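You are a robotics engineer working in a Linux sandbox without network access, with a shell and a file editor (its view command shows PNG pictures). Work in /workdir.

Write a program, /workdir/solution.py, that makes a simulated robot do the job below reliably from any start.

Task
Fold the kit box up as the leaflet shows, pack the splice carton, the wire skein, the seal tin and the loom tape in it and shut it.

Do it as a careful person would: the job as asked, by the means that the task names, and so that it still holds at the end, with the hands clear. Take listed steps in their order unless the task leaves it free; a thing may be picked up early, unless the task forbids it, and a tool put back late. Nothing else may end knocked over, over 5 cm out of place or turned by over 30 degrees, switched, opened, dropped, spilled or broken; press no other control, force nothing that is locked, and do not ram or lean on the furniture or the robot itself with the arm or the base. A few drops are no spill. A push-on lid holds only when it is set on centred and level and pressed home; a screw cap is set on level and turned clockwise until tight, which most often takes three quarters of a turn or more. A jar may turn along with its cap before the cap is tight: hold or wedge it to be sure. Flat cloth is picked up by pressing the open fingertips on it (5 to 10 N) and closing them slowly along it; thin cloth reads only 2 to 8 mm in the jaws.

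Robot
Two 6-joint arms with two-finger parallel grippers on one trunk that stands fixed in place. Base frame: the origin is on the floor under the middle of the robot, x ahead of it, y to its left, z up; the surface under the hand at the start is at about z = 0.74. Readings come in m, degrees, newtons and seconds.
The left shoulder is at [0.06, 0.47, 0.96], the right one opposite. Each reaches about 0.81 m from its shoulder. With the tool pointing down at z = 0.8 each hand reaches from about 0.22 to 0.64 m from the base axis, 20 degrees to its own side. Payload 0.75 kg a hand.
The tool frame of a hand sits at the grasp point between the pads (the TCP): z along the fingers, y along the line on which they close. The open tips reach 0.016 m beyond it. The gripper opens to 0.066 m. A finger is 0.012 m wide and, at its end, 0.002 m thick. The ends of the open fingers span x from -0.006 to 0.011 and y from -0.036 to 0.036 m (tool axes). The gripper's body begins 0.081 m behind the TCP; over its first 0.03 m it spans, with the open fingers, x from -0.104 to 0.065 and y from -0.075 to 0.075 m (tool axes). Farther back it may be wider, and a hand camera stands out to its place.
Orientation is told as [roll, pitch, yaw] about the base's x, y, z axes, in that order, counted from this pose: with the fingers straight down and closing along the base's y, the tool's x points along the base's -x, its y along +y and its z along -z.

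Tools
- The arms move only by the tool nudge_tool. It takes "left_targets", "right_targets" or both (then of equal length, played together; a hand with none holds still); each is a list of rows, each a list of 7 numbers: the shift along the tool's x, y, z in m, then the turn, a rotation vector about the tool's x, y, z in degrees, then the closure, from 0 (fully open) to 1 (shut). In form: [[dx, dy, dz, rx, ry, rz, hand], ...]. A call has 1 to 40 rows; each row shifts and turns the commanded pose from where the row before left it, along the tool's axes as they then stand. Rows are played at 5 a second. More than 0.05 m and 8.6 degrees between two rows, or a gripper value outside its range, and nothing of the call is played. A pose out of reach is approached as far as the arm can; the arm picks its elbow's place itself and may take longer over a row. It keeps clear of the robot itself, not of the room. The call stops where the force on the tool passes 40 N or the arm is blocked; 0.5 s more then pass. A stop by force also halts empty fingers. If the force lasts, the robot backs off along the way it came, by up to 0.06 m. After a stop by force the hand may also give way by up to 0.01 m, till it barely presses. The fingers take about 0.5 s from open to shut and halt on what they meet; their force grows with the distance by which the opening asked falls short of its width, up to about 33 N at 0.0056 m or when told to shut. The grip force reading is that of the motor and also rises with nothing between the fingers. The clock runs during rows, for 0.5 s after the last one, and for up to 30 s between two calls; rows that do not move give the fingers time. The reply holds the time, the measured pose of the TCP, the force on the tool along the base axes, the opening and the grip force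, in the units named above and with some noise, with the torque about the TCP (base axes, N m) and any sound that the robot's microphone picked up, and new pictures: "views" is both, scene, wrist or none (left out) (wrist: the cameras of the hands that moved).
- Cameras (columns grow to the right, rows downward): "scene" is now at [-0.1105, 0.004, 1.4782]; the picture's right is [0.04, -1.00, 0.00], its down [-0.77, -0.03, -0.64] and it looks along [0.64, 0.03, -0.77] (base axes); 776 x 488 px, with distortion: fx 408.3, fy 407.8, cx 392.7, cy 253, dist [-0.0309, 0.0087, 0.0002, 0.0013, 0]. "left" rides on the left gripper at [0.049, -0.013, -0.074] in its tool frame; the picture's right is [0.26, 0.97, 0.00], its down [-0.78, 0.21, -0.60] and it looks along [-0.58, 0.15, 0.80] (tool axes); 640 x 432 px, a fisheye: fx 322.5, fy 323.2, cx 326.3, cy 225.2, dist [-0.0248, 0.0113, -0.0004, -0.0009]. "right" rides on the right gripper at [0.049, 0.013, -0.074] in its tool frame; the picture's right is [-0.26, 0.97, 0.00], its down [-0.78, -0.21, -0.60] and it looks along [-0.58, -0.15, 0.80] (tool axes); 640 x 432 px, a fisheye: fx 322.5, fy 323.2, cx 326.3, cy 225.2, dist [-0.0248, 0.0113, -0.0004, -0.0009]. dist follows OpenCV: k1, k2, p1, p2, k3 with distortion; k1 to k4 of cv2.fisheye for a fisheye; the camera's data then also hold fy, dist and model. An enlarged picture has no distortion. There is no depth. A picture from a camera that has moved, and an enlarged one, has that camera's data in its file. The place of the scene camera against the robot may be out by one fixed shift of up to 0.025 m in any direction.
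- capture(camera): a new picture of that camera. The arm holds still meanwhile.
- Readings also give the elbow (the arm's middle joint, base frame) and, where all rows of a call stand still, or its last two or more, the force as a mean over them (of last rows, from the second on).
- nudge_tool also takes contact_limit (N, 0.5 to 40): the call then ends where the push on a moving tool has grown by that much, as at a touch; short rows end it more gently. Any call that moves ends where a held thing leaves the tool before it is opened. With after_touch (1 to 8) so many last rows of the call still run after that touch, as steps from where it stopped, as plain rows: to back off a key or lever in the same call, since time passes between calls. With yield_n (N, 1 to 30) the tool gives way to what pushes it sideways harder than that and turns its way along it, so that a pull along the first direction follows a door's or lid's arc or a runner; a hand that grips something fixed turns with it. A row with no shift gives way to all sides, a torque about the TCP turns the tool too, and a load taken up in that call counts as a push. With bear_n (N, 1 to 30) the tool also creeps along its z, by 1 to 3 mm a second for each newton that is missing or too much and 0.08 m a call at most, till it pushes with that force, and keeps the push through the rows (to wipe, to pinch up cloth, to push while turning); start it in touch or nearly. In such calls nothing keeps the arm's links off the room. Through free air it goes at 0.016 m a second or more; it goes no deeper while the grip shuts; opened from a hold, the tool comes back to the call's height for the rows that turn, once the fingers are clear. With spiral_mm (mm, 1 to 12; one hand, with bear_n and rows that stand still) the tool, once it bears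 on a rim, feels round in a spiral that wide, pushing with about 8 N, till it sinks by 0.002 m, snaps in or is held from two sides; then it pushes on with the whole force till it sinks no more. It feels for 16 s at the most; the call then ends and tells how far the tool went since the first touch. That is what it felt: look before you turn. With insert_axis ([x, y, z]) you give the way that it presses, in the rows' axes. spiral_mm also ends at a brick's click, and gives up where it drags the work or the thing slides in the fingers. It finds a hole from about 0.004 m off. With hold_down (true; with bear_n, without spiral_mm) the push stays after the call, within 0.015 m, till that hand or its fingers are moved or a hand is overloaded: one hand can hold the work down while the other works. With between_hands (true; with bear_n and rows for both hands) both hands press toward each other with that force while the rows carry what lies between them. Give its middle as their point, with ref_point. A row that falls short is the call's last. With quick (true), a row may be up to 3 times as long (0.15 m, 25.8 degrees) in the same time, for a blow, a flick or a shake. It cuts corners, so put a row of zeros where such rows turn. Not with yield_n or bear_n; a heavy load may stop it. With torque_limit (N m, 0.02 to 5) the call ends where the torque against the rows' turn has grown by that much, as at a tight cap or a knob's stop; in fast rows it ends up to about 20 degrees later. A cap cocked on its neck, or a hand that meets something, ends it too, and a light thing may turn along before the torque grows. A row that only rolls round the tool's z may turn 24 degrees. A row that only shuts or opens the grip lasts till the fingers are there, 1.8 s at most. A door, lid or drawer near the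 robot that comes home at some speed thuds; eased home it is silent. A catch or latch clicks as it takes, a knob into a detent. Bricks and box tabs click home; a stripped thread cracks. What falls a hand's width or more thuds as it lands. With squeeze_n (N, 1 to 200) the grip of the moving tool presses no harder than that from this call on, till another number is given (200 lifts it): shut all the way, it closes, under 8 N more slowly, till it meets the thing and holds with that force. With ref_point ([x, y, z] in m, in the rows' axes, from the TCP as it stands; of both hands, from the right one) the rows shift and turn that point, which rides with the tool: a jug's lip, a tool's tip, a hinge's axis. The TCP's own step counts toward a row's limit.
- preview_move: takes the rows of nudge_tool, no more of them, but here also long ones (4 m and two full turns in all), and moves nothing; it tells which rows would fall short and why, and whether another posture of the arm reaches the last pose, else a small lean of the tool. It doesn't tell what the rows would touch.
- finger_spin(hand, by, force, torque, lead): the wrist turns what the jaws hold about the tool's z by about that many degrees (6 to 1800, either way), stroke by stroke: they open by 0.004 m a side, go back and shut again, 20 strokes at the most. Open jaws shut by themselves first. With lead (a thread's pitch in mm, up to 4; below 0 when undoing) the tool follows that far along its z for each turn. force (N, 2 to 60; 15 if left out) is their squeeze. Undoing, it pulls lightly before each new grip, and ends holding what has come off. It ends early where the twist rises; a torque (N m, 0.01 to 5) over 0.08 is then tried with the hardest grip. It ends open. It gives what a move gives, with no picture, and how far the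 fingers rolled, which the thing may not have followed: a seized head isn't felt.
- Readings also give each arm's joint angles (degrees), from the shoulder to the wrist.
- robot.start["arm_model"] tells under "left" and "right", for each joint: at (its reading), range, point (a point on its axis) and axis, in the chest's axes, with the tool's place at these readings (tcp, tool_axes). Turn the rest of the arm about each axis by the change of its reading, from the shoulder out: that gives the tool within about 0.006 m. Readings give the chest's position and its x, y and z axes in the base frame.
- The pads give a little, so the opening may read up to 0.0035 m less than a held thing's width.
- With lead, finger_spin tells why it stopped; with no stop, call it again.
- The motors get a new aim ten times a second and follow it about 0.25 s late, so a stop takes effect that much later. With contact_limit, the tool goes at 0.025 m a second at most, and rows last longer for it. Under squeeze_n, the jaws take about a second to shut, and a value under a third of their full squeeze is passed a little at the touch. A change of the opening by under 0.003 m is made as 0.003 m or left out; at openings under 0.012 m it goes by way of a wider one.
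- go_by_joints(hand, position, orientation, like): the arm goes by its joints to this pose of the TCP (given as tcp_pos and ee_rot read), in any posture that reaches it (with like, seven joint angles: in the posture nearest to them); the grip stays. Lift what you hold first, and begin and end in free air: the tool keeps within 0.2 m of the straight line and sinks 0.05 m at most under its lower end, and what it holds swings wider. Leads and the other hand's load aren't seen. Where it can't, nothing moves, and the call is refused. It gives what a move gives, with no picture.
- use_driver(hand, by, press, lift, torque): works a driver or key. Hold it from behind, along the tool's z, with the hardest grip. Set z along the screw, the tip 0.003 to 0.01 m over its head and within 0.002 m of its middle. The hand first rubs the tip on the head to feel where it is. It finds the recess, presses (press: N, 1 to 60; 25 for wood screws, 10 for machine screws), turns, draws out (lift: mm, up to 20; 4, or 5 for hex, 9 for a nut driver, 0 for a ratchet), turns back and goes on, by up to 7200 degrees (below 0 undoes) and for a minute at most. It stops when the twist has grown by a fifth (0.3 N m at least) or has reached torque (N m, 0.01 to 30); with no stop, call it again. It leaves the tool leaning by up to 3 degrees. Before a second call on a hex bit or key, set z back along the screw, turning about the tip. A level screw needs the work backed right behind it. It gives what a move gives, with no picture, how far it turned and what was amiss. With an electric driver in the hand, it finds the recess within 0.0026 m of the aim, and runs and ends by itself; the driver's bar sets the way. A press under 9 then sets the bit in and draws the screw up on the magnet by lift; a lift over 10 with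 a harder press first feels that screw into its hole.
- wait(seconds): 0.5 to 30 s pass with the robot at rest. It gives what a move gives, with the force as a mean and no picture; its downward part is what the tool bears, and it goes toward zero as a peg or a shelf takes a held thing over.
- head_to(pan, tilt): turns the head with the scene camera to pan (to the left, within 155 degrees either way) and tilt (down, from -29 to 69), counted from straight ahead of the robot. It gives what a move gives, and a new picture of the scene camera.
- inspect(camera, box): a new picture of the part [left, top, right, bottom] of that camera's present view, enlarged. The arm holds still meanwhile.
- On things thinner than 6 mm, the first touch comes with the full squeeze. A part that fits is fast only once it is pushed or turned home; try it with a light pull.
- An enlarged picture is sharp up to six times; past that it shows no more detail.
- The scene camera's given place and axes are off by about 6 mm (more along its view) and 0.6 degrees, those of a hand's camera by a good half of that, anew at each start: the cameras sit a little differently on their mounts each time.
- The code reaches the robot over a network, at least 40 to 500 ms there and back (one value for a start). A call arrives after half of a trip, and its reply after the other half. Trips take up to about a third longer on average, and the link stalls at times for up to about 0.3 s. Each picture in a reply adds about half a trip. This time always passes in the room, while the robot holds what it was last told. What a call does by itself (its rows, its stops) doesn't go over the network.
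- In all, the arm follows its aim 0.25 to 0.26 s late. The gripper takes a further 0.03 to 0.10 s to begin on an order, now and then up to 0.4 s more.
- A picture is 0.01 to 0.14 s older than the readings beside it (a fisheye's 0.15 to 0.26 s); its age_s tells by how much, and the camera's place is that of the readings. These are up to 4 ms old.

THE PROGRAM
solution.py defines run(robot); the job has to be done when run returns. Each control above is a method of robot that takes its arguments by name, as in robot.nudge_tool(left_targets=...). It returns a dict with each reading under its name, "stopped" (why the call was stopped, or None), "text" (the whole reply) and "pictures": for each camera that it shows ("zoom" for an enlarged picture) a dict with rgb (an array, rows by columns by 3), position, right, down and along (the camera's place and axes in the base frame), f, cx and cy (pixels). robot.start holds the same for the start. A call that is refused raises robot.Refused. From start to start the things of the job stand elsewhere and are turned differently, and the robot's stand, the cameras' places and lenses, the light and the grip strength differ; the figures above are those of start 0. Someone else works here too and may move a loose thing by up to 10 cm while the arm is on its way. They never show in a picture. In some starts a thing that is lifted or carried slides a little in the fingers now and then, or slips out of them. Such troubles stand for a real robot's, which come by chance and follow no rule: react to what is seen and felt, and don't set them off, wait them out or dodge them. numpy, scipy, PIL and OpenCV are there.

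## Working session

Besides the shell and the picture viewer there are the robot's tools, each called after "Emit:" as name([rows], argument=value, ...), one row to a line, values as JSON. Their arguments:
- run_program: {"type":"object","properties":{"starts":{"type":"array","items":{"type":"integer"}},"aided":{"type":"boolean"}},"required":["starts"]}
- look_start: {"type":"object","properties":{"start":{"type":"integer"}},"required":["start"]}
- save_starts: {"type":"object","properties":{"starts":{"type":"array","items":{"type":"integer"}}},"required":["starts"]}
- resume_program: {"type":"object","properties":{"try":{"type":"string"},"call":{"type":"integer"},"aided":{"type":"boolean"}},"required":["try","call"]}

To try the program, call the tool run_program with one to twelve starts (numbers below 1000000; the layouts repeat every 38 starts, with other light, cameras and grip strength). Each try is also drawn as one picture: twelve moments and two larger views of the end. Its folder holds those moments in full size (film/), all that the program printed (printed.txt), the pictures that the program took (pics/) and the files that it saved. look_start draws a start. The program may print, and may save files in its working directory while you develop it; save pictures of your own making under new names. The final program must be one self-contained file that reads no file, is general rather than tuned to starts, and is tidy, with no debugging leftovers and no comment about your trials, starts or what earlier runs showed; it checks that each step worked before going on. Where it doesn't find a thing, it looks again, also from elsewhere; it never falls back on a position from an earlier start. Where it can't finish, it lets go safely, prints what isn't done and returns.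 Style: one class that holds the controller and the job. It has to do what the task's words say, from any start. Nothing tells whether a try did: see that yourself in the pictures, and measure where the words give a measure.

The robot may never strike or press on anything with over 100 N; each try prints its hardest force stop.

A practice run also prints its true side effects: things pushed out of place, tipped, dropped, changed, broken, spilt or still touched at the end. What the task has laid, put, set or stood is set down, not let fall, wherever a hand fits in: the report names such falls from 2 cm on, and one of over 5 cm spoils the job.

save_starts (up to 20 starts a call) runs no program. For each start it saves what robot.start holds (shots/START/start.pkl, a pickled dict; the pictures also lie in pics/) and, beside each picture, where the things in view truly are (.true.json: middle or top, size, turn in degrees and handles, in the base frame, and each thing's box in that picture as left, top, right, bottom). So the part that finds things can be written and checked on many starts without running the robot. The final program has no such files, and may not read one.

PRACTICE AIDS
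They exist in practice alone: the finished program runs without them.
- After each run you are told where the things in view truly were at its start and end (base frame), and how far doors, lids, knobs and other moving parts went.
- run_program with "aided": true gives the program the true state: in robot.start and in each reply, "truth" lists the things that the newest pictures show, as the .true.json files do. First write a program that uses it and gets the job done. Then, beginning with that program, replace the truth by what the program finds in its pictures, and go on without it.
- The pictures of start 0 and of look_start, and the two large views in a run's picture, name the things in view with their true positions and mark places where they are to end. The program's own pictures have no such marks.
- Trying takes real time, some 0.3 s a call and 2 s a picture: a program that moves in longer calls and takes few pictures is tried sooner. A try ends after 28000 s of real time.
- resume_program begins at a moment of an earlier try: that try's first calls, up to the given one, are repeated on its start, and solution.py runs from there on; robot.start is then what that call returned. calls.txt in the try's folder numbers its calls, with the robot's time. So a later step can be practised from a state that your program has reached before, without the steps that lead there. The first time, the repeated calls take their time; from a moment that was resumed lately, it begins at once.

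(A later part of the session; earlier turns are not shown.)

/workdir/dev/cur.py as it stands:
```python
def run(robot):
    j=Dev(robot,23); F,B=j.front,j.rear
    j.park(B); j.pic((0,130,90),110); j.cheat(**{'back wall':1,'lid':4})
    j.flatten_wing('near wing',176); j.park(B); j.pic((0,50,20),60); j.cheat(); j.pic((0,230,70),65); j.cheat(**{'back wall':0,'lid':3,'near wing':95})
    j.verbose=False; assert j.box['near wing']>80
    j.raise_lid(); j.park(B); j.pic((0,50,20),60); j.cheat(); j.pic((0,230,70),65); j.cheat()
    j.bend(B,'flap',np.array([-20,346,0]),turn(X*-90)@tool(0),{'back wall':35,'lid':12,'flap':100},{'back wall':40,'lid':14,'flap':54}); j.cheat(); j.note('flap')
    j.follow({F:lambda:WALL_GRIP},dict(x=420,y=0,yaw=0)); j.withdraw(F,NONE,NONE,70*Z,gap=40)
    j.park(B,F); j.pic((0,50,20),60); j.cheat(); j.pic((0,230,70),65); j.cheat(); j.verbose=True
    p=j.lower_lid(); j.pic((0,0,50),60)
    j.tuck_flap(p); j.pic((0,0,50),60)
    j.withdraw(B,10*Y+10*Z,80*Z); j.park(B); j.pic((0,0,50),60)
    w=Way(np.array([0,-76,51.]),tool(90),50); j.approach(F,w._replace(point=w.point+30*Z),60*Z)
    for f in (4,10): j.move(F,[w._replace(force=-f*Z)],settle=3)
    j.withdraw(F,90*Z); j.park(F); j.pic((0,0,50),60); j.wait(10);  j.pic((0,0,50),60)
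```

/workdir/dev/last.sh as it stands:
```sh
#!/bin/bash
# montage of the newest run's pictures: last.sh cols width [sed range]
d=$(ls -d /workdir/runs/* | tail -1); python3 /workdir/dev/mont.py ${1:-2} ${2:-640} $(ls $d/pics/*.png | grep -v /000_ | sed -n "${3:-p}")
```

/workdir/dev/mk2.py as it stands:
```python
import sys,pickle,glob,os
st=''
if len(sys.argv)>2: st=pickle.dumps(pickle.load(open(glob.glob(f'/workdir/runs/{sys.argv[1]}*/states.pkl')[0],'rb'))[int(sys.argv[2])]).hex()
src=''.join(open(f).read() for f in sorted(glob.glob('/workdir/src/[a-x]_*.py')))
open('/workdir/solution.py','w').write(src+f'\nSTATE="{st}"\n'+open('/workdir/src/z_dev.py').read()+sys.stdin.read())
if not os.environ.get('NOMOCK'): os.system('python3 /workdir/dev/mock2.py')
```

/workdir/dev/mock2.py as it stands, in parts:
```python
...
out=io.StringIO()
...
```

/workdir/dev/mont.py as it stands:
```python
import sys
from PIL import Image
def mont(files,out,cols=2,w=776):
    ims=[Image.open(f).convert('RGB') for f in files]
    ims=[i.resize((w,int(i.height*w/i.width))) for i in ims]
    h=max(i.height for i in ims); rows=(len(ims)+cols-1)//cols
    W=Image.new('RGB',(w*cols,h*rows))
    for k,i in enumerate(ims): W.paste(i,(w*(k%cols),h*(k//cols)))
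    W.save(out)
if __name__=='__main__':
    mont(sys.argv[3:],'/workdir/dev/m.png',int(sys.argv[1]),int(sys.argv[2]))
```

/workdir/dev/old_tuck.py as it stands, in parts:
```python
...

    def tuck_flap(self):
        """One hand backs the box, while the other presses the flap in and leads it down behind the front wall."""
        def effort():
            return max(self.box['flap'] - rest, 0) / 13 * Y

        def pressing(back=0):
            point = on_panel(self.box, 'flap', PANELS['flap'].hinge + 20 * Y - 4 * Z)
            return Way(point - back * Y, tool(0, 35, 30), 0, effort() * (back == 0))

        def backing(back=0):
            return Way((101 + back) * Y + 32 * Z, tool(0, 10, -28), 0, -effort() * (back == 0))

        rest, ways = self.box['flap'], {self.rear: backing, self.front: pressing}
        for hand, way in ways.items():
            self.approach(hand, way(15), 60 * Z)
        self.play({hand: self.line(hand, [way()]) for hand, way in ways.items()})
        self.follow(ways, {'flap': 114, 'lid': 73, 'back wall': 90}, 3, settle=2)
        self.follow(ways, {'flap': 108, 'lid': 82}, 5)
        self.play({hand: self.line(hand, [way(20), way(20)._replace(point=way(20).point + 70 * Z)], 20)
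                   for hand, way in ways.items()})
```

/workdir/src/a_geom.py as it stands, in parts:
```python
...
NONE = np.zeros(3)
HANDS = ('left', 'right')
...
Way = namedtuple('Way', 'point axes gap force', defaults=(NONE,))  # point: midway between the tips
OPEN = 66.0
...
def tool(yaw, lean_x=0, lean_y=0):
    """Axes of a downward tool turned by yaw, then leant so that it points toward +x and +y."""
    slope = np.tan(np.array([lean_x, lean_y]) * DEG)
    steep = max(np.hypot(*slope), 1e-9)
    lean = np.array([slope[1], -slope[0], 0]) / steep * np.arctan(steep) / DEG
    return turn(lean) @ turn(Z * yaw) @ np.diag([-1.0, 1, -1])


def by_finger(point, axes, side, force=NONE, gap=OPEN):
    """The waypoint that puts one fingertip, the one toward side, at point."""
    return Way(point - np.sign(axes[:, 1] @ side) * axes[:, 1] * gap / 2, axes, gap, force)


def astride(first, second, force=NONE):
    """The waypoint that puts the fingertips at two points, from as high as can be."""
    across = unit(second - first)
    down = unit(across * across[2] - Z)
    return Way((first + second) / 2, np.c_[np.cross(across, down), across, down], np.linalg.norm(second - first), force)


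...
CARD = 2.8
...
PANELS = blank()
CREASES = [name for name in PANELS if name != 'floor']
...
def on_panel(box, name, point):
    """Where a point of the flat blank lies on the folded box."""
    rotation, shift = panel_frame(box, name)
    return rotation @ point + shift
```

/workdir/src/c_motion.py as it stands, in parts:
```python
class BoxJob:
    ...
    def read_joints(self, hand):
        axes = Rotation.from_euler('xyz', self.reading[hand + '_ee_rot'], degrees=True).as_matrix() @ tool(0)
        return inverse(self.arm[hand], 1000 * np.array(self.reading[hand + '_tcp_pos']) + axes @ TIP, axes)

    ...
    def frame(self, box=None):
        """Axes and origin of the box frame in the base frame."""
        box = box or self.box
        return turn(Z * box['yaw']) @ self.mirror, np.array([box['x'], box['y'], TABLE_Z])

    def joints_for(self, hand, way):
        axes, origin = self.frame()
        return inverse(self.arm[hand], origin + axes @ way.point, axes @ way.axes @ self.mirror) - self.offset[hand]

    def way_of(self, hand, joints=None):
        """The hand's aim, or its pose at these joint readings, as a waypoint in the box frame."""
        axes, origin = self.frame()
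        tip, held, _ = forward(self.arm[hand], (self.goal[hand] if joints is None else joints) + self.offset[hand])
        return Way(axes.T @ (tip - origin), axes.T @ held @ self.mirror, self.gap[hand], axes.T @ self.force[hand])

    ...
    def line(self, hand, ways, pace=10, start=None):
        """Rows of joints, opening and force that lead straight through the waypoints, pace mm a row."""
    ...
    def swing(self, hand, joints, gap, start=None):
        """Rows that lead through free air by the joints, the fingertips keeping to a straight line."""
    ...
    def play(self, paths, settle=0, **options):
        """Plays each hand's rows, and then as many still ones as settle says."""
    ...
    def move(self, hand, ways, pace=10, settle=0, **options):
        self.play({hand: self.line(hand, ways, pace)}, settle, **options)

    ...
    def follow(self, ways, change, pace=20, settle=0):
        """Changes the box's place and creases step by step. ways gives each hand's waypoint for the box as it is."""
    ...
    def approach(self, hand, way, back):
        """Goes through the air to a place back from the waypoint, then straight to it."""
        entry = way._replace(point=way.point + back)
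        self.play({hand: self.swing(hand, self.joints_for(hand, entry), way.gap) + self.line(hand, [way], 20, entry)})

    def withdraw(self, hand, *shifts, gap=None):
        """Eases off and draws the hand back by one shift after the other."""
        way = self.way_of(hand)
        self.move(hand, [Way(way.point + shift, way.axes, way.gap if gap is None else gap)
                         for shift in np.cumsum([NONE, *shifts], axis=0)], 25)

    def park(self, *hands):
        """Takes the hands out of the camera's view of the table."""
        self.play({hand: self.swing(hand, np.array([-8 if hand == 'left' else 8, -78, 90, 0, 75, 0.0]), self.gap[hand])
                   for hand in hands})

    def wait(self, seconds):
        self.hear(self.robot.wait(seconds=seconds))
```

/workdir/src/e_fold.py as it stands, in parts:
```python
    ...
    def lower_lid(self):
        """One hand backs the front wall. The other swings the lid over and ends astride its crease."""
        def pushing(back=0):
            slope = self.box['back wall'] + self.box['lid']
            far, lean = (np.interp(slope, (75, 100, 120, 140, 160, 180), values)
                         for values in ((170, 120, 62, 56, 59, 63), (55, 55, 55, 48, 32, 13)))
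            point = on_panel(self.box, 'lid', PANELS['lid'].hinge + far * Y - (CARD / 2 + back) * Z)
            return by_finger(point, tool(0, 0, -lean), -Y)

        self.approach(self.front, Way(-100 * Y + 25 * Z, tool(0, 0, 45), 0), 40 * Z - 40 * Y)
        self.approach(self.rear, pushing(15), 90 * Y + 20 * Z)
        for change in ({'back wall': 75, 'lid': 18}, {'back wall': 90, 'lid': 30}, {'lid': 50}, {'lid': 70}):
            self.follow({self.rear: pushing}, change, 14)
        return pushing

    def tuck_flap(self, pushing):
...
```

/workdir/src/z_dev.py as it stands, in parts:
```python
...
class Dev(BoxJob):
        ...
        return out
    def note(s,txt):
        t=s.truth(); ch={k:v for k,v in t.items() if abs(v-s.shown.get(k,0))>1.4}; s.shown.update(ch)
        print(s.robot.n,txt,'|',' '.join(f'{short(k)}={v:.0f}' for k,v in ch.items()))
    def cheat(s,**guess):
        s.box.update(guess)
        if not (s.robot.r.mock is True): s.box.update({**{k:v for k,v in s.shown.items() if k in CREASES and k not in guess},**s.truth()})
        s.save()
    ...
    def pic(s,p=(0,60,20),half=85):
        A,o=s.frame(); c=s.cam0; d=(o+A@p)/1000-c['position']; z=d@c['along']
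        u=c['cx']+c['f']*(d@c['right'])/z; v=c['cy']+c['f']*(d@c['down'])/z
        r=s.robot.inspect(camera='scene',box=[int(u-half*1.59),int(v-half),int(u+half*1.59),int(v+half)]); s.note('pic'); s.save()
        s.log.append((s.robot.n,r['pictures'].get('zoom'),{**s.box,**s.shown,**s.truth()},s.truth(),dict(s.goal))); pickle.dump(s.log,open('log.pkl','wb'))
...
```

Emit:
resume_program(try="runs/076_start23", call=192, aided=true)

```text
start 23: the program crashed; ended at 521 s after 48 calls; force stops 1, the hardest at 47 N; side effects: rk box front is still touched; rk box lid is still touched; picture: runs/079_start23/film.png
truly, at the start (base frame, m): kit box middle [0.432, -0.057, 0.741], turned -1.0 degrees; splice carton middle [0.453, -0.357, 0.75], turned 33.0 degrees; kit box inside top [0.432, -0.056, 0.743], turned -1.0 degrees; wire skein middle [0.481, 0.477, 0.749], turned 26.0 degrees; seal tin middle [0.55, -0.429, 0.749], turned 114.0 degrees; loom tape middle [0.636, -0.446, 0.749], turned 163.0 degrees; kit box left back ear middle [0.319, 0.066, 0.741], turned to 0.0 degrees (shut 90.0, open 0.0); kit box back wall middle [0.435, 0.063, 0.741], turned to -0.0 degrees (shut 90.0, open 0.0); kit box left side middle [0.316, -0.054, 0.741], turned to 0.0 degrees (shut 90.0, open 0.0); kit box inner wall middle [0.427, -0.232, 0.741], turned to 0.0 degrees (shut 90.0, open 0.0); kit box left lid wing middle [0.332, 0.185, 0.741], turned to 0.0 degrees (shut 90.0, open 0.0); kit box wall top middle [0.428, -0.206, 0.741], turned to -0.0 degrees (shut 90.0, open 0.0); kit box lid middle [0.438, 0.179, 0.741], turned to 0.0 degrees (shut 90.0, open 0.0); kit box left front ear middle [0.313, -0.177, 0.741], turned to -0.0 degrees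 (shut 90.0, open 0.0); kit box front wall middle [0.429, -0.178, 0.741], turned to -0.0 degrees (shut 90.0, open 0.0); kit box right back ear middle [0.55, 0.06, 0.741], turned to 0.0 degrees (shut 90.0, open 0.0)
truly, at the end (base frame, m): kit box middle [0.444, -0.015, 0.742], turned -4.0 degrees; splice carton middle [0.453, -0.357, 0.75], turned 33.0 degrees; kit box inside top [0.444, -0.013, 0.743], turned -4.0 degrees; wire skein middle [0.481, 0.477, 0.749], turned 26.0 degrees; seal tin middle [0.55, -0.429, 0.749], turned 114.0 degrees; kit box front wall middle [0.437, -0.111, 0.766], turned to 89.4 degrees (shut 90.0, open 0.0); kit box inner wall middle [0.437, -0.104, 0.766], turned to 90.6 degrees (shut 90.0, open 0.0); kit box wall top middle [0.437, -0.108, 0.79], turned to 88.5 degrees (shut 90.0, open 0.0); kit box lid middle [0.449, 0.06, 0.861], turned to 64.5 degrees (shut 90.0, open 0.0); kit box back wall middle [0.452, 0.095, 0.762], turned to 56.6 degrees (shut 90.0, open 0.0); kit box right lid wing middle [0.535, 0.037, 0.854], turned to 89.8 degrees (shut 90.0, open 0.0); kit box left lid wing middle [0.363, 0.049, 0.854], turned to 96.3 degrees (shut 90.0, open 0.0); kit box right back ear middle [0.515, 0.069, 0.767], turned to 99.7 degrees (shut 90.0, open 0.0); kit box left back ear middle [0.385, 0.079, 0.766], turned to 97.7 degrees (shut 90.0, open 0.0); kit box lid flap middle [0.445, -0.005, 0.947], turned to 33.6 degrees (shut 90.0, open 0.0); kit box right side middle [0.535, -0.021, 0.766], turned to 89.1 degrees (shut 90.0, open 0.0)
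truly, parts that move: kit box left back ear turns from 90 (shut) to 0 (open) degrees: 0 at the start, 0 to 103.8 on the way, 97.7 at the end; kit box back wall turns from 90 (shut) to 0 (open) degrees: -0 at the start, -0 to 56.6 on the way, 56.6 at the end; kit box left side turns from 90 (shut) to 0 (open) degrees: 0 at the start, 0 to 89.2 on the way, 89.2 at the end; kit box inner wall turns from 90 (shut) to 0 (open) degrees: 0 at the start, 0 to 90.6 on the way, 90.6 at the end; kit box left lid wing turns from 90 (shut) to 0 (open) degrees: 0 at the start, 0 to 171.6 on the way, 96.3 at the end; kit box wall top turns from 90 (shut) to 0 (open) degrees: -0 at the start, -0 to 90.1 on the way, 88.5 at the end; kit box lid turns from 90 (shut) to 0 (open) degrees: 0 at the start, 0 to 75.7 on the way, 64.5 at the end; kit box left front ear turns from 90 (shut) to 0 (open) degrees: -0 at the start, -0 to 90 on the way, 89.6 at the end
194 pic | bW=0
196 flatte l -111,315,6 e-1,-5,0 F0,0,4 g65.7 | nWi=52
197 bear l -107,312,5 e-7,-4,0 F-9,2,20 g64.4 | 
198 bear l -102,304,5 e-6,-4,0 F-7,2,23 g65.0 | 
199 bear l -97,301,9 e-5,-3,0 F-6,2,26 g64.8 | 
200 bear l -93,299,12 e-4,-3,0 F-5,3,24 g64.6 | nWi=68
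201 bear l -86,297,15 e-4,-2,0 F0,3,19 g65.0 | nWi=88
202 bear l -82,296,15 e-4,-2,1 F1,3,12 g65.0 | nWi=98
203 bear l -78,294,15 e-4,-2,0 F1,3,11 g65.2 | nWi=109
204 bear l -76,293,12 e-5,-3,0 F2,1,10 g65.9 | nWi=124
205 bear l -74,292,8 e-5,-2,-1 F-7,3,25 g65.5 | nWi=147
206 bear l -72,292,4 e-4,-2,0 F-5,1,23 g65.2 | nWi=171
208 flatte l -94,300,14 e-4,-3,1 F-1,0,8 g65.2 | nWi=96
211 pic | 
212 pic | 
223 pic | bW=33 X=429
224 pic | 
229 flap | FL=34 LI=32
233 pic | LI=30 wT=89 bW=10 X=419 Y=4
234 pic | 
237 lower_ l -4,122,156 e-4,-1,1 F-2,2,1 g66.1 | LI=56
238 lower_ l 11,87,97 e11,1,20 F-6,9,17 g66.1 | LI=66 bW=53 fbE=95 nbE=98 X=426 Y=-3
239 lower_ l 21,80,98 e21,3,36 F-9,16,31 g66.1 | bW=55 fbE=101 nbE=104 X=435 Y=-9 YA=-2
240 lower_ l 31,78,103 e0,0,0 F1,0,0 g65.9 !!['stops so far: 1, the hardest at 47 N', 'stopped in row 3 (left hand): the force on the tool passed its limit at 47 N (the readings are from after the stop); the commanded pose is now the measured one'] | LI=64 bW=57 nbE=98 X=444 Y=-15 YA=-4
Traceback (most recent call last):
  File "solution.py", line 680, in run
    p=j.lower_lid(); j.pic((0,0,50),60)
  File "solution.py", line 577, in lower_lid
    self.follow({self.rear: pushing}, change, 14)
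    ~~~~~~~~~~~^^^^^^^^^^^^^^^^^^^^^^^^^^^^^^^^^^
  File "solution.py", line 337, in follow
    self.play(dict(zip(ways, zip(*map(rows_at, sweep(0, 1, 1 / count))))), settle)
    ~~~~~~~~~^^^^^^^^^^^^^^^^^^^^^^^^^^^^^^^^^^^^^^^^^^^^^^^^^^^^^^^^^^^^^^^^^^^^^
  File "solution.py", line 648, in play
    try: super().play(paths,settle,**kw)
         ~~~~~~~~~~~~^^^^^^^^^^^^^^^^^^^
  File "solution.py", line 306, in play
    raise RuntimeError(f'a move was cut short ({stopped})')
RuntimeError: a move was cut short (stopped in row 3 (left hand): the force on the tool passed its limit at 47 N (the readings are from after the stop); the commanded pose is now the measured one)
```

```bash
cd /workdir; python3 - <<'E'
s=open('src/z_dev.py').read()
a=s.index("        if b:\n"); b=s.index("    def note")
s=s[:a]+'''        K=(['x','y','yaw'] if b else [])+[k for k in('back wall','lid') if k not in out and ('flap' in out or 'lid' in out)]
        if K:
            old={**s.box,**{k:v for k,v in s.shown.items() if k in CREASES}}
            def res(v):
                box={**old,**out,**dict(zip(K,v))}; A,o=s.frame(box)
                return np.concatenate([[(box[k]-old[k])/30 for k in K]]+([o+A@on_panel(box,'floor',NONE)-np.array(b[0]['centre'])*1000,[(v[2]-b[0]['yaw']+90)%180-90]] if b else [])+[o+A@on_panel(box,n,PANELS[n].hinge)-p for n,p in piv if PANELS[n].parent=='floor' or n in('lid','flap')])
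            out.update(zip(K,map(float,least_squares(res,[old[k] for k in K]).x)))
            if b: out['tilt']=b[0]['tilt']
        return out
'''+s[b:]
open('src/z_dev.py','w').write(s)
s=open('src/e_fold.py').read()
s=s.replace("(75, 100, 120, 140, 160, 180)","(70, 93, 120, 140, 160, 180)").replace("(170, 120, 62, 56, 59, 63)","(170, 35, 50, 56, 59, 63)")
s=s.replace("({'back wall': 75, 'lid': 18}, {'back wall': 90, 'lid': 30},","({'back wall': 58, 'lid': 14}, {'back wall': 79, 'lid': 14}, {'back wall': 90, 'lid': 25},")
open('src/e_fold.py','w').write(s)
s=open('dev/cur.py').read().split('\n')
s=s[:2]+["    j.verbose=False; j.pic((0,50,20),60); j.cheat(); j.pic((0,230,70),65); j.cheat()"]+s[6:]
open('dev/cur.py','w').write('\n'.join(s))
E
cat dev/cur.py | head -5; python3 dev/mk2.py 079 222 < dev/cur.py
```

```text
def run(robot):
    j=Dev(robot,23); F,B=j.front,j.rear
    j.verbose=False; j.pic((0,50,20),60); j.cheat(); j.pic((0,230,70),65); j.cheat()
    j.bend(B,'flap',np.array([-20,346,0]),turn(X*-90)@tool(0),{'back wall':35,'lid':12,'flap':100},{'back wall':40,'lid':14,'flap':54}); j.cheat(); j.note('flap')
    j.follow({F:lambda:WALL_GRIP},dict(x=420,y=0,yaw=0)); j.withdraw(F,NONE,NONE,70*Z,gap=40)
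mock ok
```

Emit:
resume_program(try="runs/079_start23", call=222, aided=true)

```text
start 23: the program ran to its end; ended at 562 s after 38 calls; force stops 0; side effects: none; picture: runs/080_start23/film.png
truly, at the start (base frame, m): kit box middle [0.432, -0.057, 0.741], turned -1.0 degrees; splice carton middle [0.453, -0.357, 0.75], turned 33.0 degrees; kit box inside top [0.432, -0.056, 0.743], turned -1.0 degrees; wire skein middle [0.481, 0.477, 0.749], turned 26.0 degrees; seal tin middle [0.55, -0.429, 0.749], turned 114.0 degrees; loom tape middle [0.636, -0.446, 0.749], turned 163.0 degrees; kit box left back ear middle [0.319, 0.066, 0.741], turned to 0.0 degrees (shut 90.0, open 0.0); kit box back wall middle [0.435, 0.063, 0.741], turned to -0.0 degrees (shut 90.0, open 0.0); kit box left side middle [0.316, -0.054, 0.741], turned to 0.0 degrees (shut 90.0, open 0.0); kit box inner wall middle [0.427, -0.232, 0.741], turned to 0.0 degrees (shut 90.0, open 0.0); kit box left lid wing middle [0.332, 0.185, 0.741], turned to 0.0 degrees (shut 90.0, open 0.0); kit box wall top middle [0.428, -0.206, 0.741], turned to -0.0 degrees (shut 90.0, open 0.0); kit box lid middle [0.438, 0.179, 0.741], turned to 0.0 degrees (shut 90.0, open 0.0); kit box left front ear middle [0.313, -0.177, 0.741], turned to -0.0 degrees (shut 90.0, open 0.0); kit box front wall middle [0.429, -0.178, 0.741], turned to -0.0 degrees (shut 90.0, open 0.0); kit box right back ear middle [0.55, 0.06, 0.741], turned to 0.0 degrees (shut 90.0, open 0.0)
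truly, at the end (base frame, m): kit box middle [0.415, -0.037, 0.741], turned 0.0 degrees; splice carton middle [0.453, -0.357, 0.75], turned 33.0 degrees; kit box inside top [0.415, -0.035, 0.743], turned 0.0 degrees; wire skein middle [0.481, 0.477, 0.749], turned 26.0 degrees; seal tin middle [0.55, -0.429, 0.749], turned 114.0 degrees; loom tape middle [0.636, -0.446, 0.749], turned 163.0 degrees; kit box lid flap middle [0.415, 0.09, 0.974], turned to 49.0 degrees (shut 90.0, open 0.0); kit box lid middle [0.416, 0.098, 0.869], turned to 38.1 degrees (shut 90.0, open 0.0); kit box wall top middle [0.414, -0.13, 0.79], turned to 89.1 degrees (shut 90.0, open 0.0); kit box front wall middle [0.414, -0.133, 0.766], turned to 89.4 degrees (shut 90.0, open 0.0); kit box right lid wing middle [0.502, 0.079, 0.873], turned to 91.0 degrees (shut 90.0, open 0.0); kit box inner wall middle [0.414, -0.126, 0.766], turned to 90.1 degrees (shut 90.0, open 0.0); kit box left lid wing middle [0.33, 0.08, 0.873], turned to 96.3 degrees (shut 90.0, open 0.0); kit box left front ear middle [0.352, -0.13, 0.766], turned to 89.6 degrees (shut 90.0, open 0.0); kit box back wall middle [0.415, 0.076, 0.759], turned to 48.1 degrees (shut 90.0, open 0.0); kit box right back ear middle [0.48, 0.057, 0.766], turned to 89.1 degrees (shut 90.0, open 0.0)
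truly, parts that move: kit box left back ear turns from 90 (shut) to 0 (open) degrees: 0 at the start, 0 to 94.6 on the way, 94.3 at the end; kit box back wall turns from 90 (shut) to 0 (open) degrees: -0 at the start, -0 to 90.7 on the way, 48.1 at the end; kit box left side turns from 90 (shut) to 0 (open) degrees: 0 at the start, 0 to 89.2 on the way, 89.2 at the end; kit box inner wall turns from 90 (shut) to 0 (open) degrees: 0 at the start, 0 to 90.6 on the way, 90.1 at the end; kit box left lid wing turns from 90 (shut) to 0 (open) degrees: 0 at the start, 0 to 171.6 on the way, 96.3 at the end; kit box wall top turns from 90 (shut) to 0 (open) degrees: -0 at the start, -0 to 90.1 on the way, 89.1 at the end; kit box lid turns from 90 (shut) to 0 (open) degrees: 0 at the start, 0 to 70.7 on the way, 38.1 at the end; kit box left front ear turns from 90 (shut) to 0 (open) degrees: -0 at the start, -0 to 89.7 on the way, 89.6 at the end
223 pic | bW=33 X=429 LI=8
224 pic | 
229 flap | FL=52 bW=36
233 pic | X=419 Y=4
234 pic | 
237 lower_ l -3,191,167 e-3,0,2 F-2,0,0 g65.9 | LI=14 bW=58
238 lower_ l 2,124,57 e2,0,1 F-2,2,2 g65.9 | bW=78 LI=17
239 lower_ l 0,99,66 e0,2,0 F-1,2,1 g65.9 | bW=90 LI=20
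240 lower_ l 3,83,64 e3,6,2 F-1,3,-1 g65.5 | fbE=92 LI=39 X=421 Y=2
241 lower_ l 4,73,57 e4,3,3 F-2,2,2 g65.7 | LI=61
242 pic | 
244 tuck_f r 0,-95,102 e0,1,-1 F-2,-2,1 g0.0 | X=420 Y=-2
245 tuck_f l 0,66,60 e0,-4,7 F1,6,5 g65.5 r -3,-72,90 e-3,4,0 F-1,-4,0 g0.0 | FL=99 LI=55 fbE=90 X=416 Y=-9
246 tuck_f l -2,61,57 e-2,-6,8 F-2,6,7 g65.7 r -6,-77,54 e-6,6,-2 F1,-4,-1 g0.0 | FL=110 LI=66 X=414 Y=-11 YA=-1
248 tuck_f l -2,59,56 e-2,-7,12 F-5,4,10 g65.9 | FL=50 LI=71
249 pic | 
252 pic | bW=48 Y=-37
254 run r -3,-76,45 e-3,0,-6 F0,-1,1 g49.7 | LI=38
255 run r -7,-81,33 e-7,-5,-18 F-2,-2,1 g49.7 | 
258 pic | 
260 pic |
```

```bash
cd /workdir; dev/last.sh 2 776 '5,6p'
```

```text
(no output)
```

View /workdir/dev/m.png

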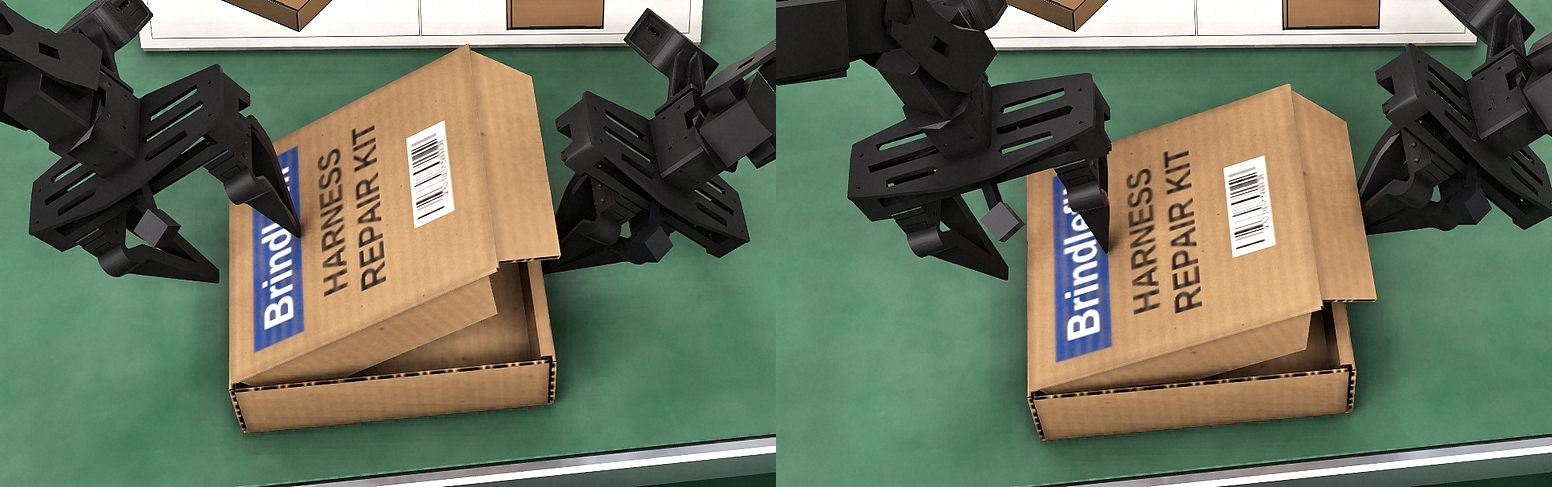

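```bash
cd /workdir; python3 - <<'E'
s=open('src/e_fold.py').read()
a=s.index("        return pushing\n")
s=s[:a]+'''
    def tuck_flap(self):
        """One hand backs the back wall. The other, astride the flap's crease, turns the flap in and presses the lid home."""
        def effort():
            return np.clip((self.box['flap'] - rest) / 10, 0, 4) * Y

        def top():
            return on_panel(self.box, 'lid', PANELS['flap'].hinge - 25 * Y - CARD / 2 * Z)

        def tucking():
            return astride(on_panel(self.box, 'flap', PANELS['flap'].hinge + 24 * Y - CARD / 2 * Z), top(), effort() - Z)

        def backing():
            return by_finger(98 * Y + 36 * Z, tool(0, 0, -42), Y, -effort())

        rest, ways = self.box['flap'], {self.rear: backing, self.front: tucking}
        self.withdraw(self.front, -50 * Y + 40 * Z, 130 * Z)
        self.box['lid'] = 52
        self.approach(self.front, tucking(), 30 * Z - 20 * Y)
        self.follow({self.front: tucking}, {'lid': 72}, 12)
        self.move(self.rear, [backing()])
        self.follow(ways, {'flap': 112}, 3, settle=2)
        self.follow(ways, {'flap': 105, 'lid': 82}, 5, settle=1)
        self.play({self.rear: self.line(self.rear, [backing()._replace(force=NONE)]),
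                   self.front: self.line(self.front, [by_finger(top(), tool(0, 0, 10), Y, -Z, 50)])}, 1)
        self.box.update(lid=90, flap=90)
        self.move(self.front, [by_finger(top(), tool(0, 0, 10), Y, -push * Z, 50) for push in (2, 8)], 6, settle=3)
'''
open('src/e_fold.py','w').write(s)
E
cat > dev/cur.py <<'E'
def run(robot):
    j=Dev(robot,23); F,B=j.front,j.rear
    j.tuck_flap(); j.pic((0,0,50),60)
    j.withdraw(B,10*Y+10*Z,80*Z); j.park(B)
    w=j.way_of(F); j.move(F,[w._replace(point=w.point+8*Z,force=NONE)],settle=3); j.pic((0,0,50),60)
    j.withdraw(F,90*Z); j.park(F); j.pic((0,0,50),60); j.wait(10);  j.pic((0,0,50),60)
E
python3 dev/mk2.py 080 241 < dev/cur.py
```

```text
.swing(hand, self.joints_for(hand, entry), way.gap) + self.line(hand, [way], 20, entry)})
    ~~~~~~~~~^^^^^^^^^^^^^^^^^^^^^^^^^^^^^^^^^^^^^^^^^^^^^^^^^^^^^^^^^^^^^^^^^^^^^^^^^^^^^^^^^^^^^^^^^^^^^^^^^^^^^
  File "/workdir/solution.py", line 657, in play
    try: super().play(paths,settle,**kw)
         ~~~~~~~~~~~~^^^^^^^^^^^^^^^^^^^
  File "/workdir/solution.py", line 298, in play
    hand + '_targets': [self.row(hand, *rows[min(i, len(rows) - 1)]) for i in range(first, last)]
                        ~~~~~~~~^^^^^^^^^^^^^^^^^^^^^^^^^^^^^^^^^^^^
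  File "/workdir/solution.py", line 276, in row
    raise RuntimeError(f'the {hand} arm does not reach')
RuntimeError: the right arm does not reach
WARN 243 ['tuck_flap', 'approach'] {'lim': -13}  [array([ 53., -13.,  -1., -12., 116.,  51.])]
```

```bash
cd /workdir; python3 - <<'E'
s=open('src/e_fold.py').read()
s=s.replace("""        self.box['lid'] = 52
        self.approach(self.front, tucking(), 30 * Z - 20 * Y)
        self.follow({self.front: tucking}, {'lid': 72}, 12)
""","""        self.box['lid'] = 72
        self.approach(self.front, tucking(), 70 * Z + 28 * Y)
""").replace("-50 * Y + 40 * Z, 130 * Z)","-50 * Y + 40 * Z, 115 * Z)")
open('src/e_fold.py','w').write(s)
E
python3 dev/mk2.py 080 241 < dev/cur.py
```

```text
mock ok
```

Emit:
resume_program(try="runs/080_start23", call=241, aided=true)

```text
start 23: the program ran to its end; ended at 558 s after 17 calls; force stops 0; side effects: none; picture: runs/081_start23/film.png
truly, at the start (base frame, m): kit box middle [0.432, -0.057, 0.741], turned -1.0 degrees; splice carton middle [0.453, -0.357, 0.75], turned 33.0 degrees; kit box inside top [0.432, -0.056, 0.743], turned -1.0 degrees; wire skein middle [0.481, 0.477, 0.749], turned 26.0 degrees; seal tin middle [0.55, -0.429, 0.749], turned 114.0 degrees; loom tape middle [0.636, -0.446, 0.749], turned 163.0 degrees; kit box left back ear middle [0.319, 0.066, 0.741], turned to 0.0 degrees (shut 90.0, open 0.0); kit box back wall middle [0.435, 0.063, 0.741], turned to -0.0 degrees (shut 90.0, open 0.0); kit box left side middle [0.316, -0.054, 0.741], turned to 0.0 degrees (shut 90.0, open 0.0); kit box inner wall middle [0.427, -0.232, 0.741], turned to 0.0 degrees (shut 90.0, open 0.0); kit box left lid wing middle [0.332, 0.185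, 0.741], turned to 0.0 degrees (shut 90.0, open 0.0); kit box wall top middle [0.428, -0.206, 0.741], turned to -0.0 degrees (shut 90.0, open 0.0); kit box lid middle [0.438, 0.179, 0.741], turned to 0.0 degrees (shut 90.0, open 0.0); kit box left front ear middle [0.313, -0.177, 0.741], turned to -0.0 degrees (shut 90.0, open 0.0); kit box front wall middle [0.429, -0.178, 0.741], turned to -0.0 degrees (shut 90.0, open 0.0); kit box right back ear middle [0.55, 0.06, 0.741], turned to 0.0 degrees (shut 90.0, open 0.0)
truly, at the end (base frame, m): kit box middle [0.416, -0.005, 0.742], turned -1.0 degrees; splice carton middle [0.453, -0.357, 0.75], turned 33.0 degrees; kit box inside top [0.416, -0.003, 0.743], turned -1.0 degrees; wire skein middle [0.481, 0.477, 0.749], turned 26.0 degrees; seal tin middle [0.55, -0.429, 0.749], turned 114.0 degrees; loom tape middle [0.636, -0.446, 0.749], turned 163.0 degrees; kit box wall top middle [0.415, -0.098, 0.79], turned to 89.7 degrees (shut 90.0, open 0.0); kit box front wall middle [0.415, -0.101, 0.766], turned to 89.4 degrees (shut 90.0, open 0.0); kit box inner wall middle [0.415, -0.094, 0.766], turned to 89.4 degrees (shut 90.0, open 0.0); kit box left front ear middle [0.352, -0.097, 0.766], turned to 89.6 degrees (shut 90.0, open 0.0); kit box back wall middle [0.417, 0.093, 0.766], turned to 88.5 degrees (shut 90.0, open 0.0); kit box lid flap middle [0.415, -0.09, 0.763], turned to 86.3 degrees (shut 90.0, open 0.0); kit box right back ear middle [0.482, 0.087, 0.766], turned to 90.7 degrees (shut 90.0, open 0.0); kit box left back ear middle [0.353, 0.089, 0.766], turned to 90.7 degrees (shut 90.0, open 0.0)
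truly, parts that move: kit box left back ear turns from 90 (shut) to 0 (open) degrees: 0 at the start, 0 to 94.6 on the way, 90.7 at the end; kit box back wall turns from 90 (shut) to 0 (open) degrees: -0 at the start, -0 to 90.7 on the way, 88.5 at the end; kit box left side turns from 90 (shut) to 0 (open) degrees: 0 at the start, 0 to 89.5 on the way, 89.5 at the end; kit box inner wall turns from 90 (shut) to 0 (open) degrees: 0 at the start, 0 to 90.5 on the way, 89.4 at the end; kit box left lid wing turns from 90 (shut) to 0 (open) degrees: 0 at the start, 0 to 96.4 on the way, 95.7 at the end; kit box wall top turns from 90 (shut) to 0 (open) degrees: -0 at the start, -0 to 90.1 on the way, 89.7 at the end; kit box lid turns from 90 (shut) to 0 (open) degrees: 0 at the start, 0 to 93.6 on the way, 93.6 at the end; kit box left front ear turns from 90 (shut) to 0 (open) degrees: -0 at the start, -0 to 89.6 on the way, 89.6 at the end
244 tuck_f l -1,74,59 e-1,0,1 F3,-2,-2 g65.9 | LI=74 Y=-1
245 tuck_f l -2,71,61 e-2,-2,3 F0,7,-3 g66.1 r -1,-64,91 e-1,1,0 F3,-4,0 g30.4 | FL=119 bW=86 LI=79 nbE=89 fbE=89 Y=1
246 tuck_f l -2,71,62 e-2,-3,3 F0,5,-2 g66.1 r -2,-69,60 e-2,3,-2 F0,-5,2 g30.2 | FL=118 LI=88 X=420
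247 tuck_f l -3,75,59 e-3,2,1 F1,0,0 g65.9 r -1,-83,68 e-1,1,-1 F-2,-2,1 g50.4 | FL=91 LI=86 X=418 Y=-2
248 tuck_f r -1,-87,42 e-1,-1,-4 F1,1,10 g50.8 | FL=87 bW=89 fbE=91 nbE=91 LI=93
249 pic | 
252 run r 0,-86,55 e0,0,0 F1,0,-1 g50.2 | X=416 Y=-5
253 pic | 
256 pic | 
258 pic |
```

```bash
cd /workdir; dev/last.sh 2 776 '1p;4p'; ls runs/081_start23/pics; python3 - <<'E'
import json,glob
for f in sorted(glob.glob('/workdir/runs/081_start23/pics/*.json'))[-2:]: print(f, open(f).read()[:600])
E
```

```text
305_zoom.json
305_zoom.png
310_zoom.json
310_zoom.png
313_zoom.json
313_zoom.png
315_zoom.json
315_zoom.png
/workdir/runs/081_start23/pics/313_zoom.json {"position": [-0.1223, -0.0095, 1.4657], "right": [-0.1117, -0.9937, 0.0], "down": [-0.8432, 0.0948, -0.5292], "along": [0.5259, -0.0591, -0.8485], "f": 1366.2, "cx": 509.5, "cy": 402.3, "age_s": 0.046}
/workdir/runs/081_start23/pics/315_zoom.json {"position": [-0.1223, -0.0095, 1.4657], "right": [-0.1117, -0.9937, 0.0], "down": [-0.8432, 0.0948, -0.5292], "along": [0.5259, -0.0591, -0.8485], "f": 1366.2, "cx": 509.5, "cy": 402.3, "age_s": 0.047}
```

View /workdir/dev/m.png

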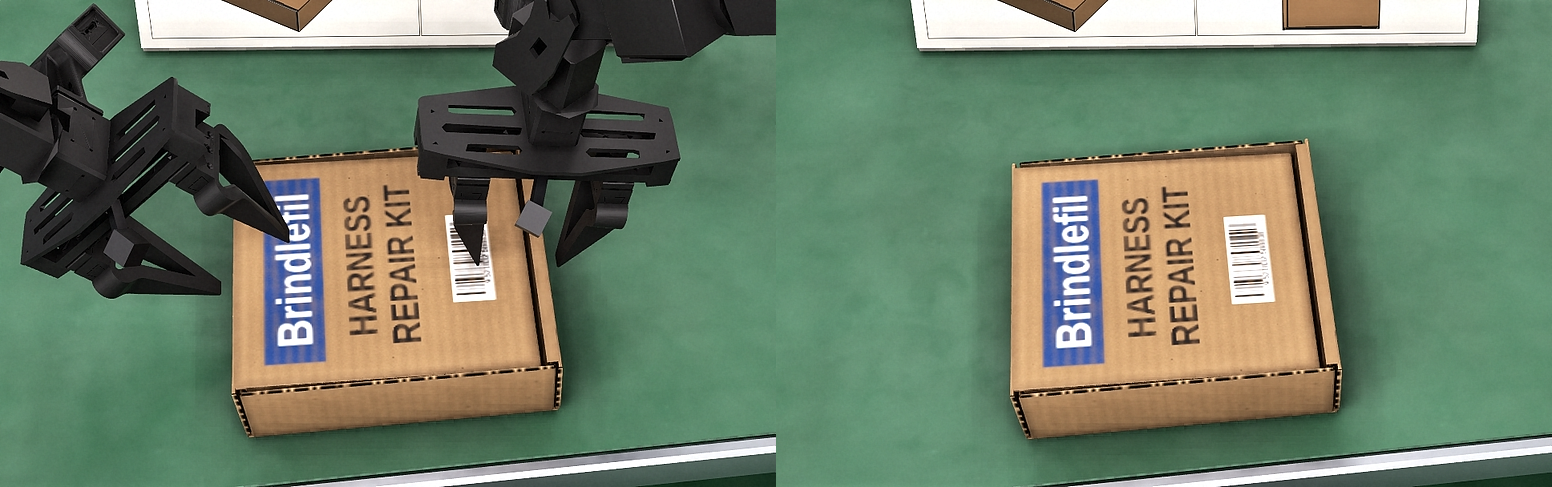

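```bash
cd /workdir; sed -n '/^def run/,$p' runs/006_start23/solution.py | cut -c1-260; python3 dev/cal2.py 2>&1 | cut -c1-220; ls runs/*/log.pkl | wc -l; du -sh runs; python3 - <<'E'
import pickle,json,numpy as np
for s in range(0,38,4):
    d=pickle.load(open(f'/workdir/shots/{s}/start.pkl','rb')); t=json.load(open(f'/workdir/shots/{s}/pics/000_scene.true.json'))
    b=[x for x in t['things'] if x['name']=='kit box']
    print(s,d['chest position'],d['head pan, tilt'],b[0]['centre'] if b else None,b[0].get('size') if b else None, d['pictures']['scene']['rgb'].shape, round(d['pictures']['scene']['f']))
print(d.keys()); print({k:(v if k!='rgb' else v.shape) for k,v in d['pictures']['left'].items()}); print([x['name'] for x in t['things']]); print([x for x in t['things'] if 'kit' not in x['name']])
E
```

```text
def run(robot):
    c=C(robot); c.scene=robot.start['pictures']['scene']; rng=np.random.default_rng(0); log=[]; flog=[]
    b=np.array([t for t in robot.start['truth'] if t['name']=='kit box'][0]['centre'])
    park=np.array([10,5,100,0,75,0])*DEG
    c.play({h:c.jpath(h,park) for h in H})
    zs=[c.zoom(b+[0,y,0],65)['pictures']['zoom'] for y in (-0.05,0.22)]
    for i in range(60):
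        d={h:rng.choice([-1,1],6)*rng.uniform(0.5,3,6)*DEG for h in H}
        d={h:np.where(abs(c.goal[h]+d[h]-park)>8*DEG,-d[h],d[h]) for h in H}
        r=c.play({h:c.jpath(h,c.goal[h]+d[h],hold=4) for h in H}); r.pop('truth')
        flog.append(({h:c.cmd[h] for h in H},{h:c.q(h) for h in H},r))
    for h,s in [('right',-1),('left',1)]:
        k=0
        while k<18:
            yaw=-s*rng.uniform(-30,120); 
            z=np.array([rng.uniform(-0.6,0.5),-s*rng.uniform(-0.4,0.7),-1])
            R=frame(z,rot([0,0,1],yaw)@[0,1,0])
            p=b+[rng.uniform(-0.12,0.02),rng.uniform(-0.06,0.06)+s*0.1+0.03,rng.uniform(0.08,0.14)]
            try: q=c.arm[h].ik(p,R)
            except ValueError: continue
            if q[4]<25*DEG or q[2]<30*DEG or abs(q[5])>150*DEG: continue
            k+=1; q0=c.goal[h]
            r=c.play({h:c.jpath(h,q,hold=2)},views='wrist')
            log.append((h,q0,q,c.q(h),r))
        r=c.play({h:c.jpath(h,q,1,hold=2)},views='wrist'); log.append((h,q0,q,c.q(h),r))
        c.play({h:c.jpath(h,park)})
    pickle.dump((robot.start['arm_model'],log,flog,zs),open('log.pkl','wb'))
006_start23 left 18 mount sd [ 0.35  0.26  0.19  0.86  0.84  0.61]
   off px 0.78 tcp med [ 0.66  0.81  0.78] [-0.89  0.41 -0.87  2.11  2.26  3.01 -2.82 -0.07  5.44  0.36 -0.30 -0.01]
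006_start23 right 19 mount sd [ 0.28  0.65  0.34  0.87  1.22  0.91]
   off px 1.25 tcp med [ 1.36  1.01  0.76] [-0.48 -1.02  1.35  3.23 -2.77 -1.13 -1.16 -1.19  1.64 -0.06 -0.45  0.01]
006_start18 left 19 mount sd [ 0.24  0.39  0.25  0.37  0.58  0.38]
   off px 0.57 tcp med [ 0.48  0.53  0.52] [-0.42  0.11 -0.52  1.29  1.18  2.12  1.75 -1.97 -4.18  0.60 -0.41  0.01]
006_start18 right 17 mount sd [ 0.58  0.61  0.40  0.80  0.53  0.43]
   off px 0.71 tcp med [ 0.82  0.76  0.45] [-1.67 -0.57  0.66  5.01 -1.03 -0.41  4.18 -1.80 -1.41  0.00 -0.18  0.04]
36
714M	runs
0 [-0.0001, 0.0, 0.96] [2.3, 50.2] [0.473, -0.009, 0.741] [0.183, 0.193, 0.003] (488, 776, 3) 408
4 [0.0001, 0.0, 0.9599] [1.4, 58.1] [0.394, -0.069, 0.741] [0.183, 0.193, 0.003] (488, 776, 3) 407
8 [-0.0001, 0.0001, 0.96] [-6.5, 42.5] [0.501, -0.039, 0.741] [0.183, 0.193, 0.003] (488, 776, 3) 421
12 [0.0001, -0.0, 0.9601] [-14.0, 54.7] [0.449, -0.145, 0.741] [0.183, 0.193, 0.003] (488, 776, 3) 412
16 [0.0001, 0.0001, 0.9601] [2.6, 63.5] [0.405, -0.056, 0.741] [0.183, 0.193, 0.003] (488, 776, 3) 352
20 [0.0001, 0.0001, 0.9598] [-5.4, 55.0] [0.363, 0.013, 0.741] [0.183, 0.193, 0.003] (488, 776, 3) 383
24 [-0.0001, 0.0, 0.9599] [-7.2, 51.0] [0.42, -0.056, 0.741] [0.183, 0.193, 0.003] (488, 776, 3) 339
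28 [0.0001, 0.0001, 0.9599] [-5.6, 38.8] [0.442, -0.145, 0.741] [0.183, 0.193, 0.003] (488, 776, 3) 345
32 [0.0001, -0.0, 0.9599] [6.0, 62.3] [0.39, -0.127, 0.741] [0.183, 0.193, 0.003] (488, 776, 3) 356
36 [-0.0002, -0.0002, 0.96] [-0.2, 42.6] [0.382, -0.076, 0.741] [0.183, 0.193, 0.003] (488, 776, 3) 317
dict_keys(['stopped', 'text', 'time_s', 'left_tcp_pos', 'left_ee_rot', 'left_wrist_force', 'left_torque', 'left_finger_gap', 'left_finger_force', 'left_joint angles', 'left_elbow', 'right_tcp_pos', 'right_ee_rot', 'right_wrist_force', 'right_torque', 'right_finger_gap', 'right_finger_force', 'right_joint angles', 'right_elbow', 'chest position', 'chest axes', 'head pan, tilt', 'pictures', 'arm_model'])
{'position': array([0.2992, 0.0439, 1.0652]), 'right': array([-0.253 ,  0.9673,  0.0152]), 'down': array([0.7806, 0.1949, 0.594 ]), 'along': array([ 0.5716,  0.1622, -0.8043]), 'f': 322.5, 'cx': 326.3, 'cy': 225.2, 'fy': 323.2, 'dist': array([-0.0248,  0.0113, -0.0004, -0.0009]), 'model': 'fisheye', 'age_s': 0.206, 'rgb': (432, 640, 3)}
['kit box', 'splice carton', 'kit box inside', 'wire skein', 'seal tin', 'loom tape', 'kit box back wall', 'kit box left back ear', 'kit box lid', 'kit box left side', 'kit box left lid wing', 'kit box right back ear', 'kit box inner wall', 'kit box wall top', 'kit box right lid wing', 'kit box right side']
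[{'name': 'splice carton', 'centre': [0.529, -0.389, 0.75], 'size': [0.07, 0.042, 0.02], 'yaw': -26.0, 'tilt': 0, 'foot_top_z': [0.74, 0.76], 'box': [504, 276, 523, 299]}, {'name': 'wire skein', 'centre': [0.523, 0.442, 0.749], 'size': [0.1, 0.046, 0.018], 'yaw': 47.0, 'tilt': 0, 'foot_top_z': [0.74, 0.758], 'box': [238, 283, 259, 302]}, {'name': 'seal tin', 'centre': [0.653, -0.502, 0.749], 'size': [0.051, 0.051, 0.019], 'yaw': -150.0, 'tilt': 0, 'foot_top_z': [0.74, 0.759], 'box': [528, 253, 544, 267]}, {'name': 'loom tape', 'centre': [0.381, -0.337, 0.749], 'size': [0.054, 0.054, 0.019], 'yaw': 140.0, 'tilt': 0, 'foot_top_z': [0.74, 0.759], 'box': [499, 318, 521, 339]}]
```

```bash
cd /workdir; cat >> src/a_geom.py <<'E'


def blank_distances():
    """The distance from the flat blank's outline, below zero inside it, on a half-millimetre grid."""
    inside = np.zeros((1200, 1800), 'u1')
    tabs = [np.array([(33, -195), (35, -200), (66, -200), (68, -195)]) * (s, 1) for s in (-1, 1)]
    for outline in tabs + [panel.outline[:, :2] for panel in PANELS.values()]:
        cv2.fillConvexPoly(inside, np.rint(2 * (outline + (300, 360)))[:, ::-1].astype('i4'), 1)
    inside = cv2.morphologyEx(inside, cv2.MORPH_CLOSE, np.ones((15, 15)))
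    return (cv2.distanceTransform(1 - inside, cv2.DIST_L2, 0) - cv2.distanceTransform(inside, cv2.DIST_L2, 0) + inside) / 2


BLANK = blank_distances()


def off_blank(points):
    return map_coordinates(BLANK, 2 * np.moveaxis(points[..., :2] + (300, 360), -1, 0), order=1, mode='nearest')
E
cat > dev/cur.py <<'E'
POSES=[(330,150,130,0,0,0),(400,200,90,0,-15,25),(330,170,65,0,0,48),(420,180,80,45,5,20),(440,150,100,85,0,5),(340,150,70,80,20,0),(350,120,60,10,20,10),(380,100,110,-45,10,25),(420,100,90,-75,0,30),(410,130,150,-10,-15,20)]
EXTRA=[(300,170,60,0,0,12),(450,170,60,0,0,12),(400,260,60,0,10,22),(380,380,110,0,0,30),(430,450,100,0,0,0)]
def run(robot):
    j=Dev(robot); j.verbose=False; T=robot.start['truth']; j.park(*HANDS); out=dict(truth=T,start={k:v for k,v in robot.start.items() if k!='pictures'})
    if robot.mock is True: r=robot.start
    else: r=j.robot.head_to(pan=0,tilt=52)
    c=out['scene']=r['pictures']['scene']; T=out['truth2']=r['truth']
    def zoom(p,half):
        d=np.array(p)-c['position']; z=d@c['along']; u=c['cx']+c['f']*(d@c['right'])/z; v=c['cy']+c['f']*(d@c['down'])/z; half*=c['f']/z
        return j.robot.inspect(camera='scene',box=[int(u-half*1.59),int(v-half),int(u+half*1.59),int(v+half)])['pictures'].get('zoom')
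    b=[t for t in T if t['name']=='kit box'][0]; w=[t for t in T if t['name'] in('kit box back wall',)]
    mid=np.array((w[0] if w else b)['centre'])
    out['blank']=zoom(mid,0.21); out['items']={t['name']:zoom(t['centre'],0.085) for t in T if 'kit' not in t['name']}
    y=np.clip(mid[1]*1000,-60,60); out['wrist']=[]
    for x,dy,z,yaw,lx,ly in POSES+EXTRA:
        j.play({h:j.swing(h,j.joints_for(h,Way(np.array([x,y-s*dy,z]),tool(s*yaw,lx,s*ly),OPEN)),OPEN) for h,s in zip(HANDS,(-1,1))},2,views='wrist')
        out['wrist'].append({h:(j.read_joints(h),j.reading['pictures'][h]) for h in HANDS})
    pickle.dump(out,open('survey.pkl','wb'))
E
python3 dev/mk2.py < dev/cur.py
```

```text
mock ok
```

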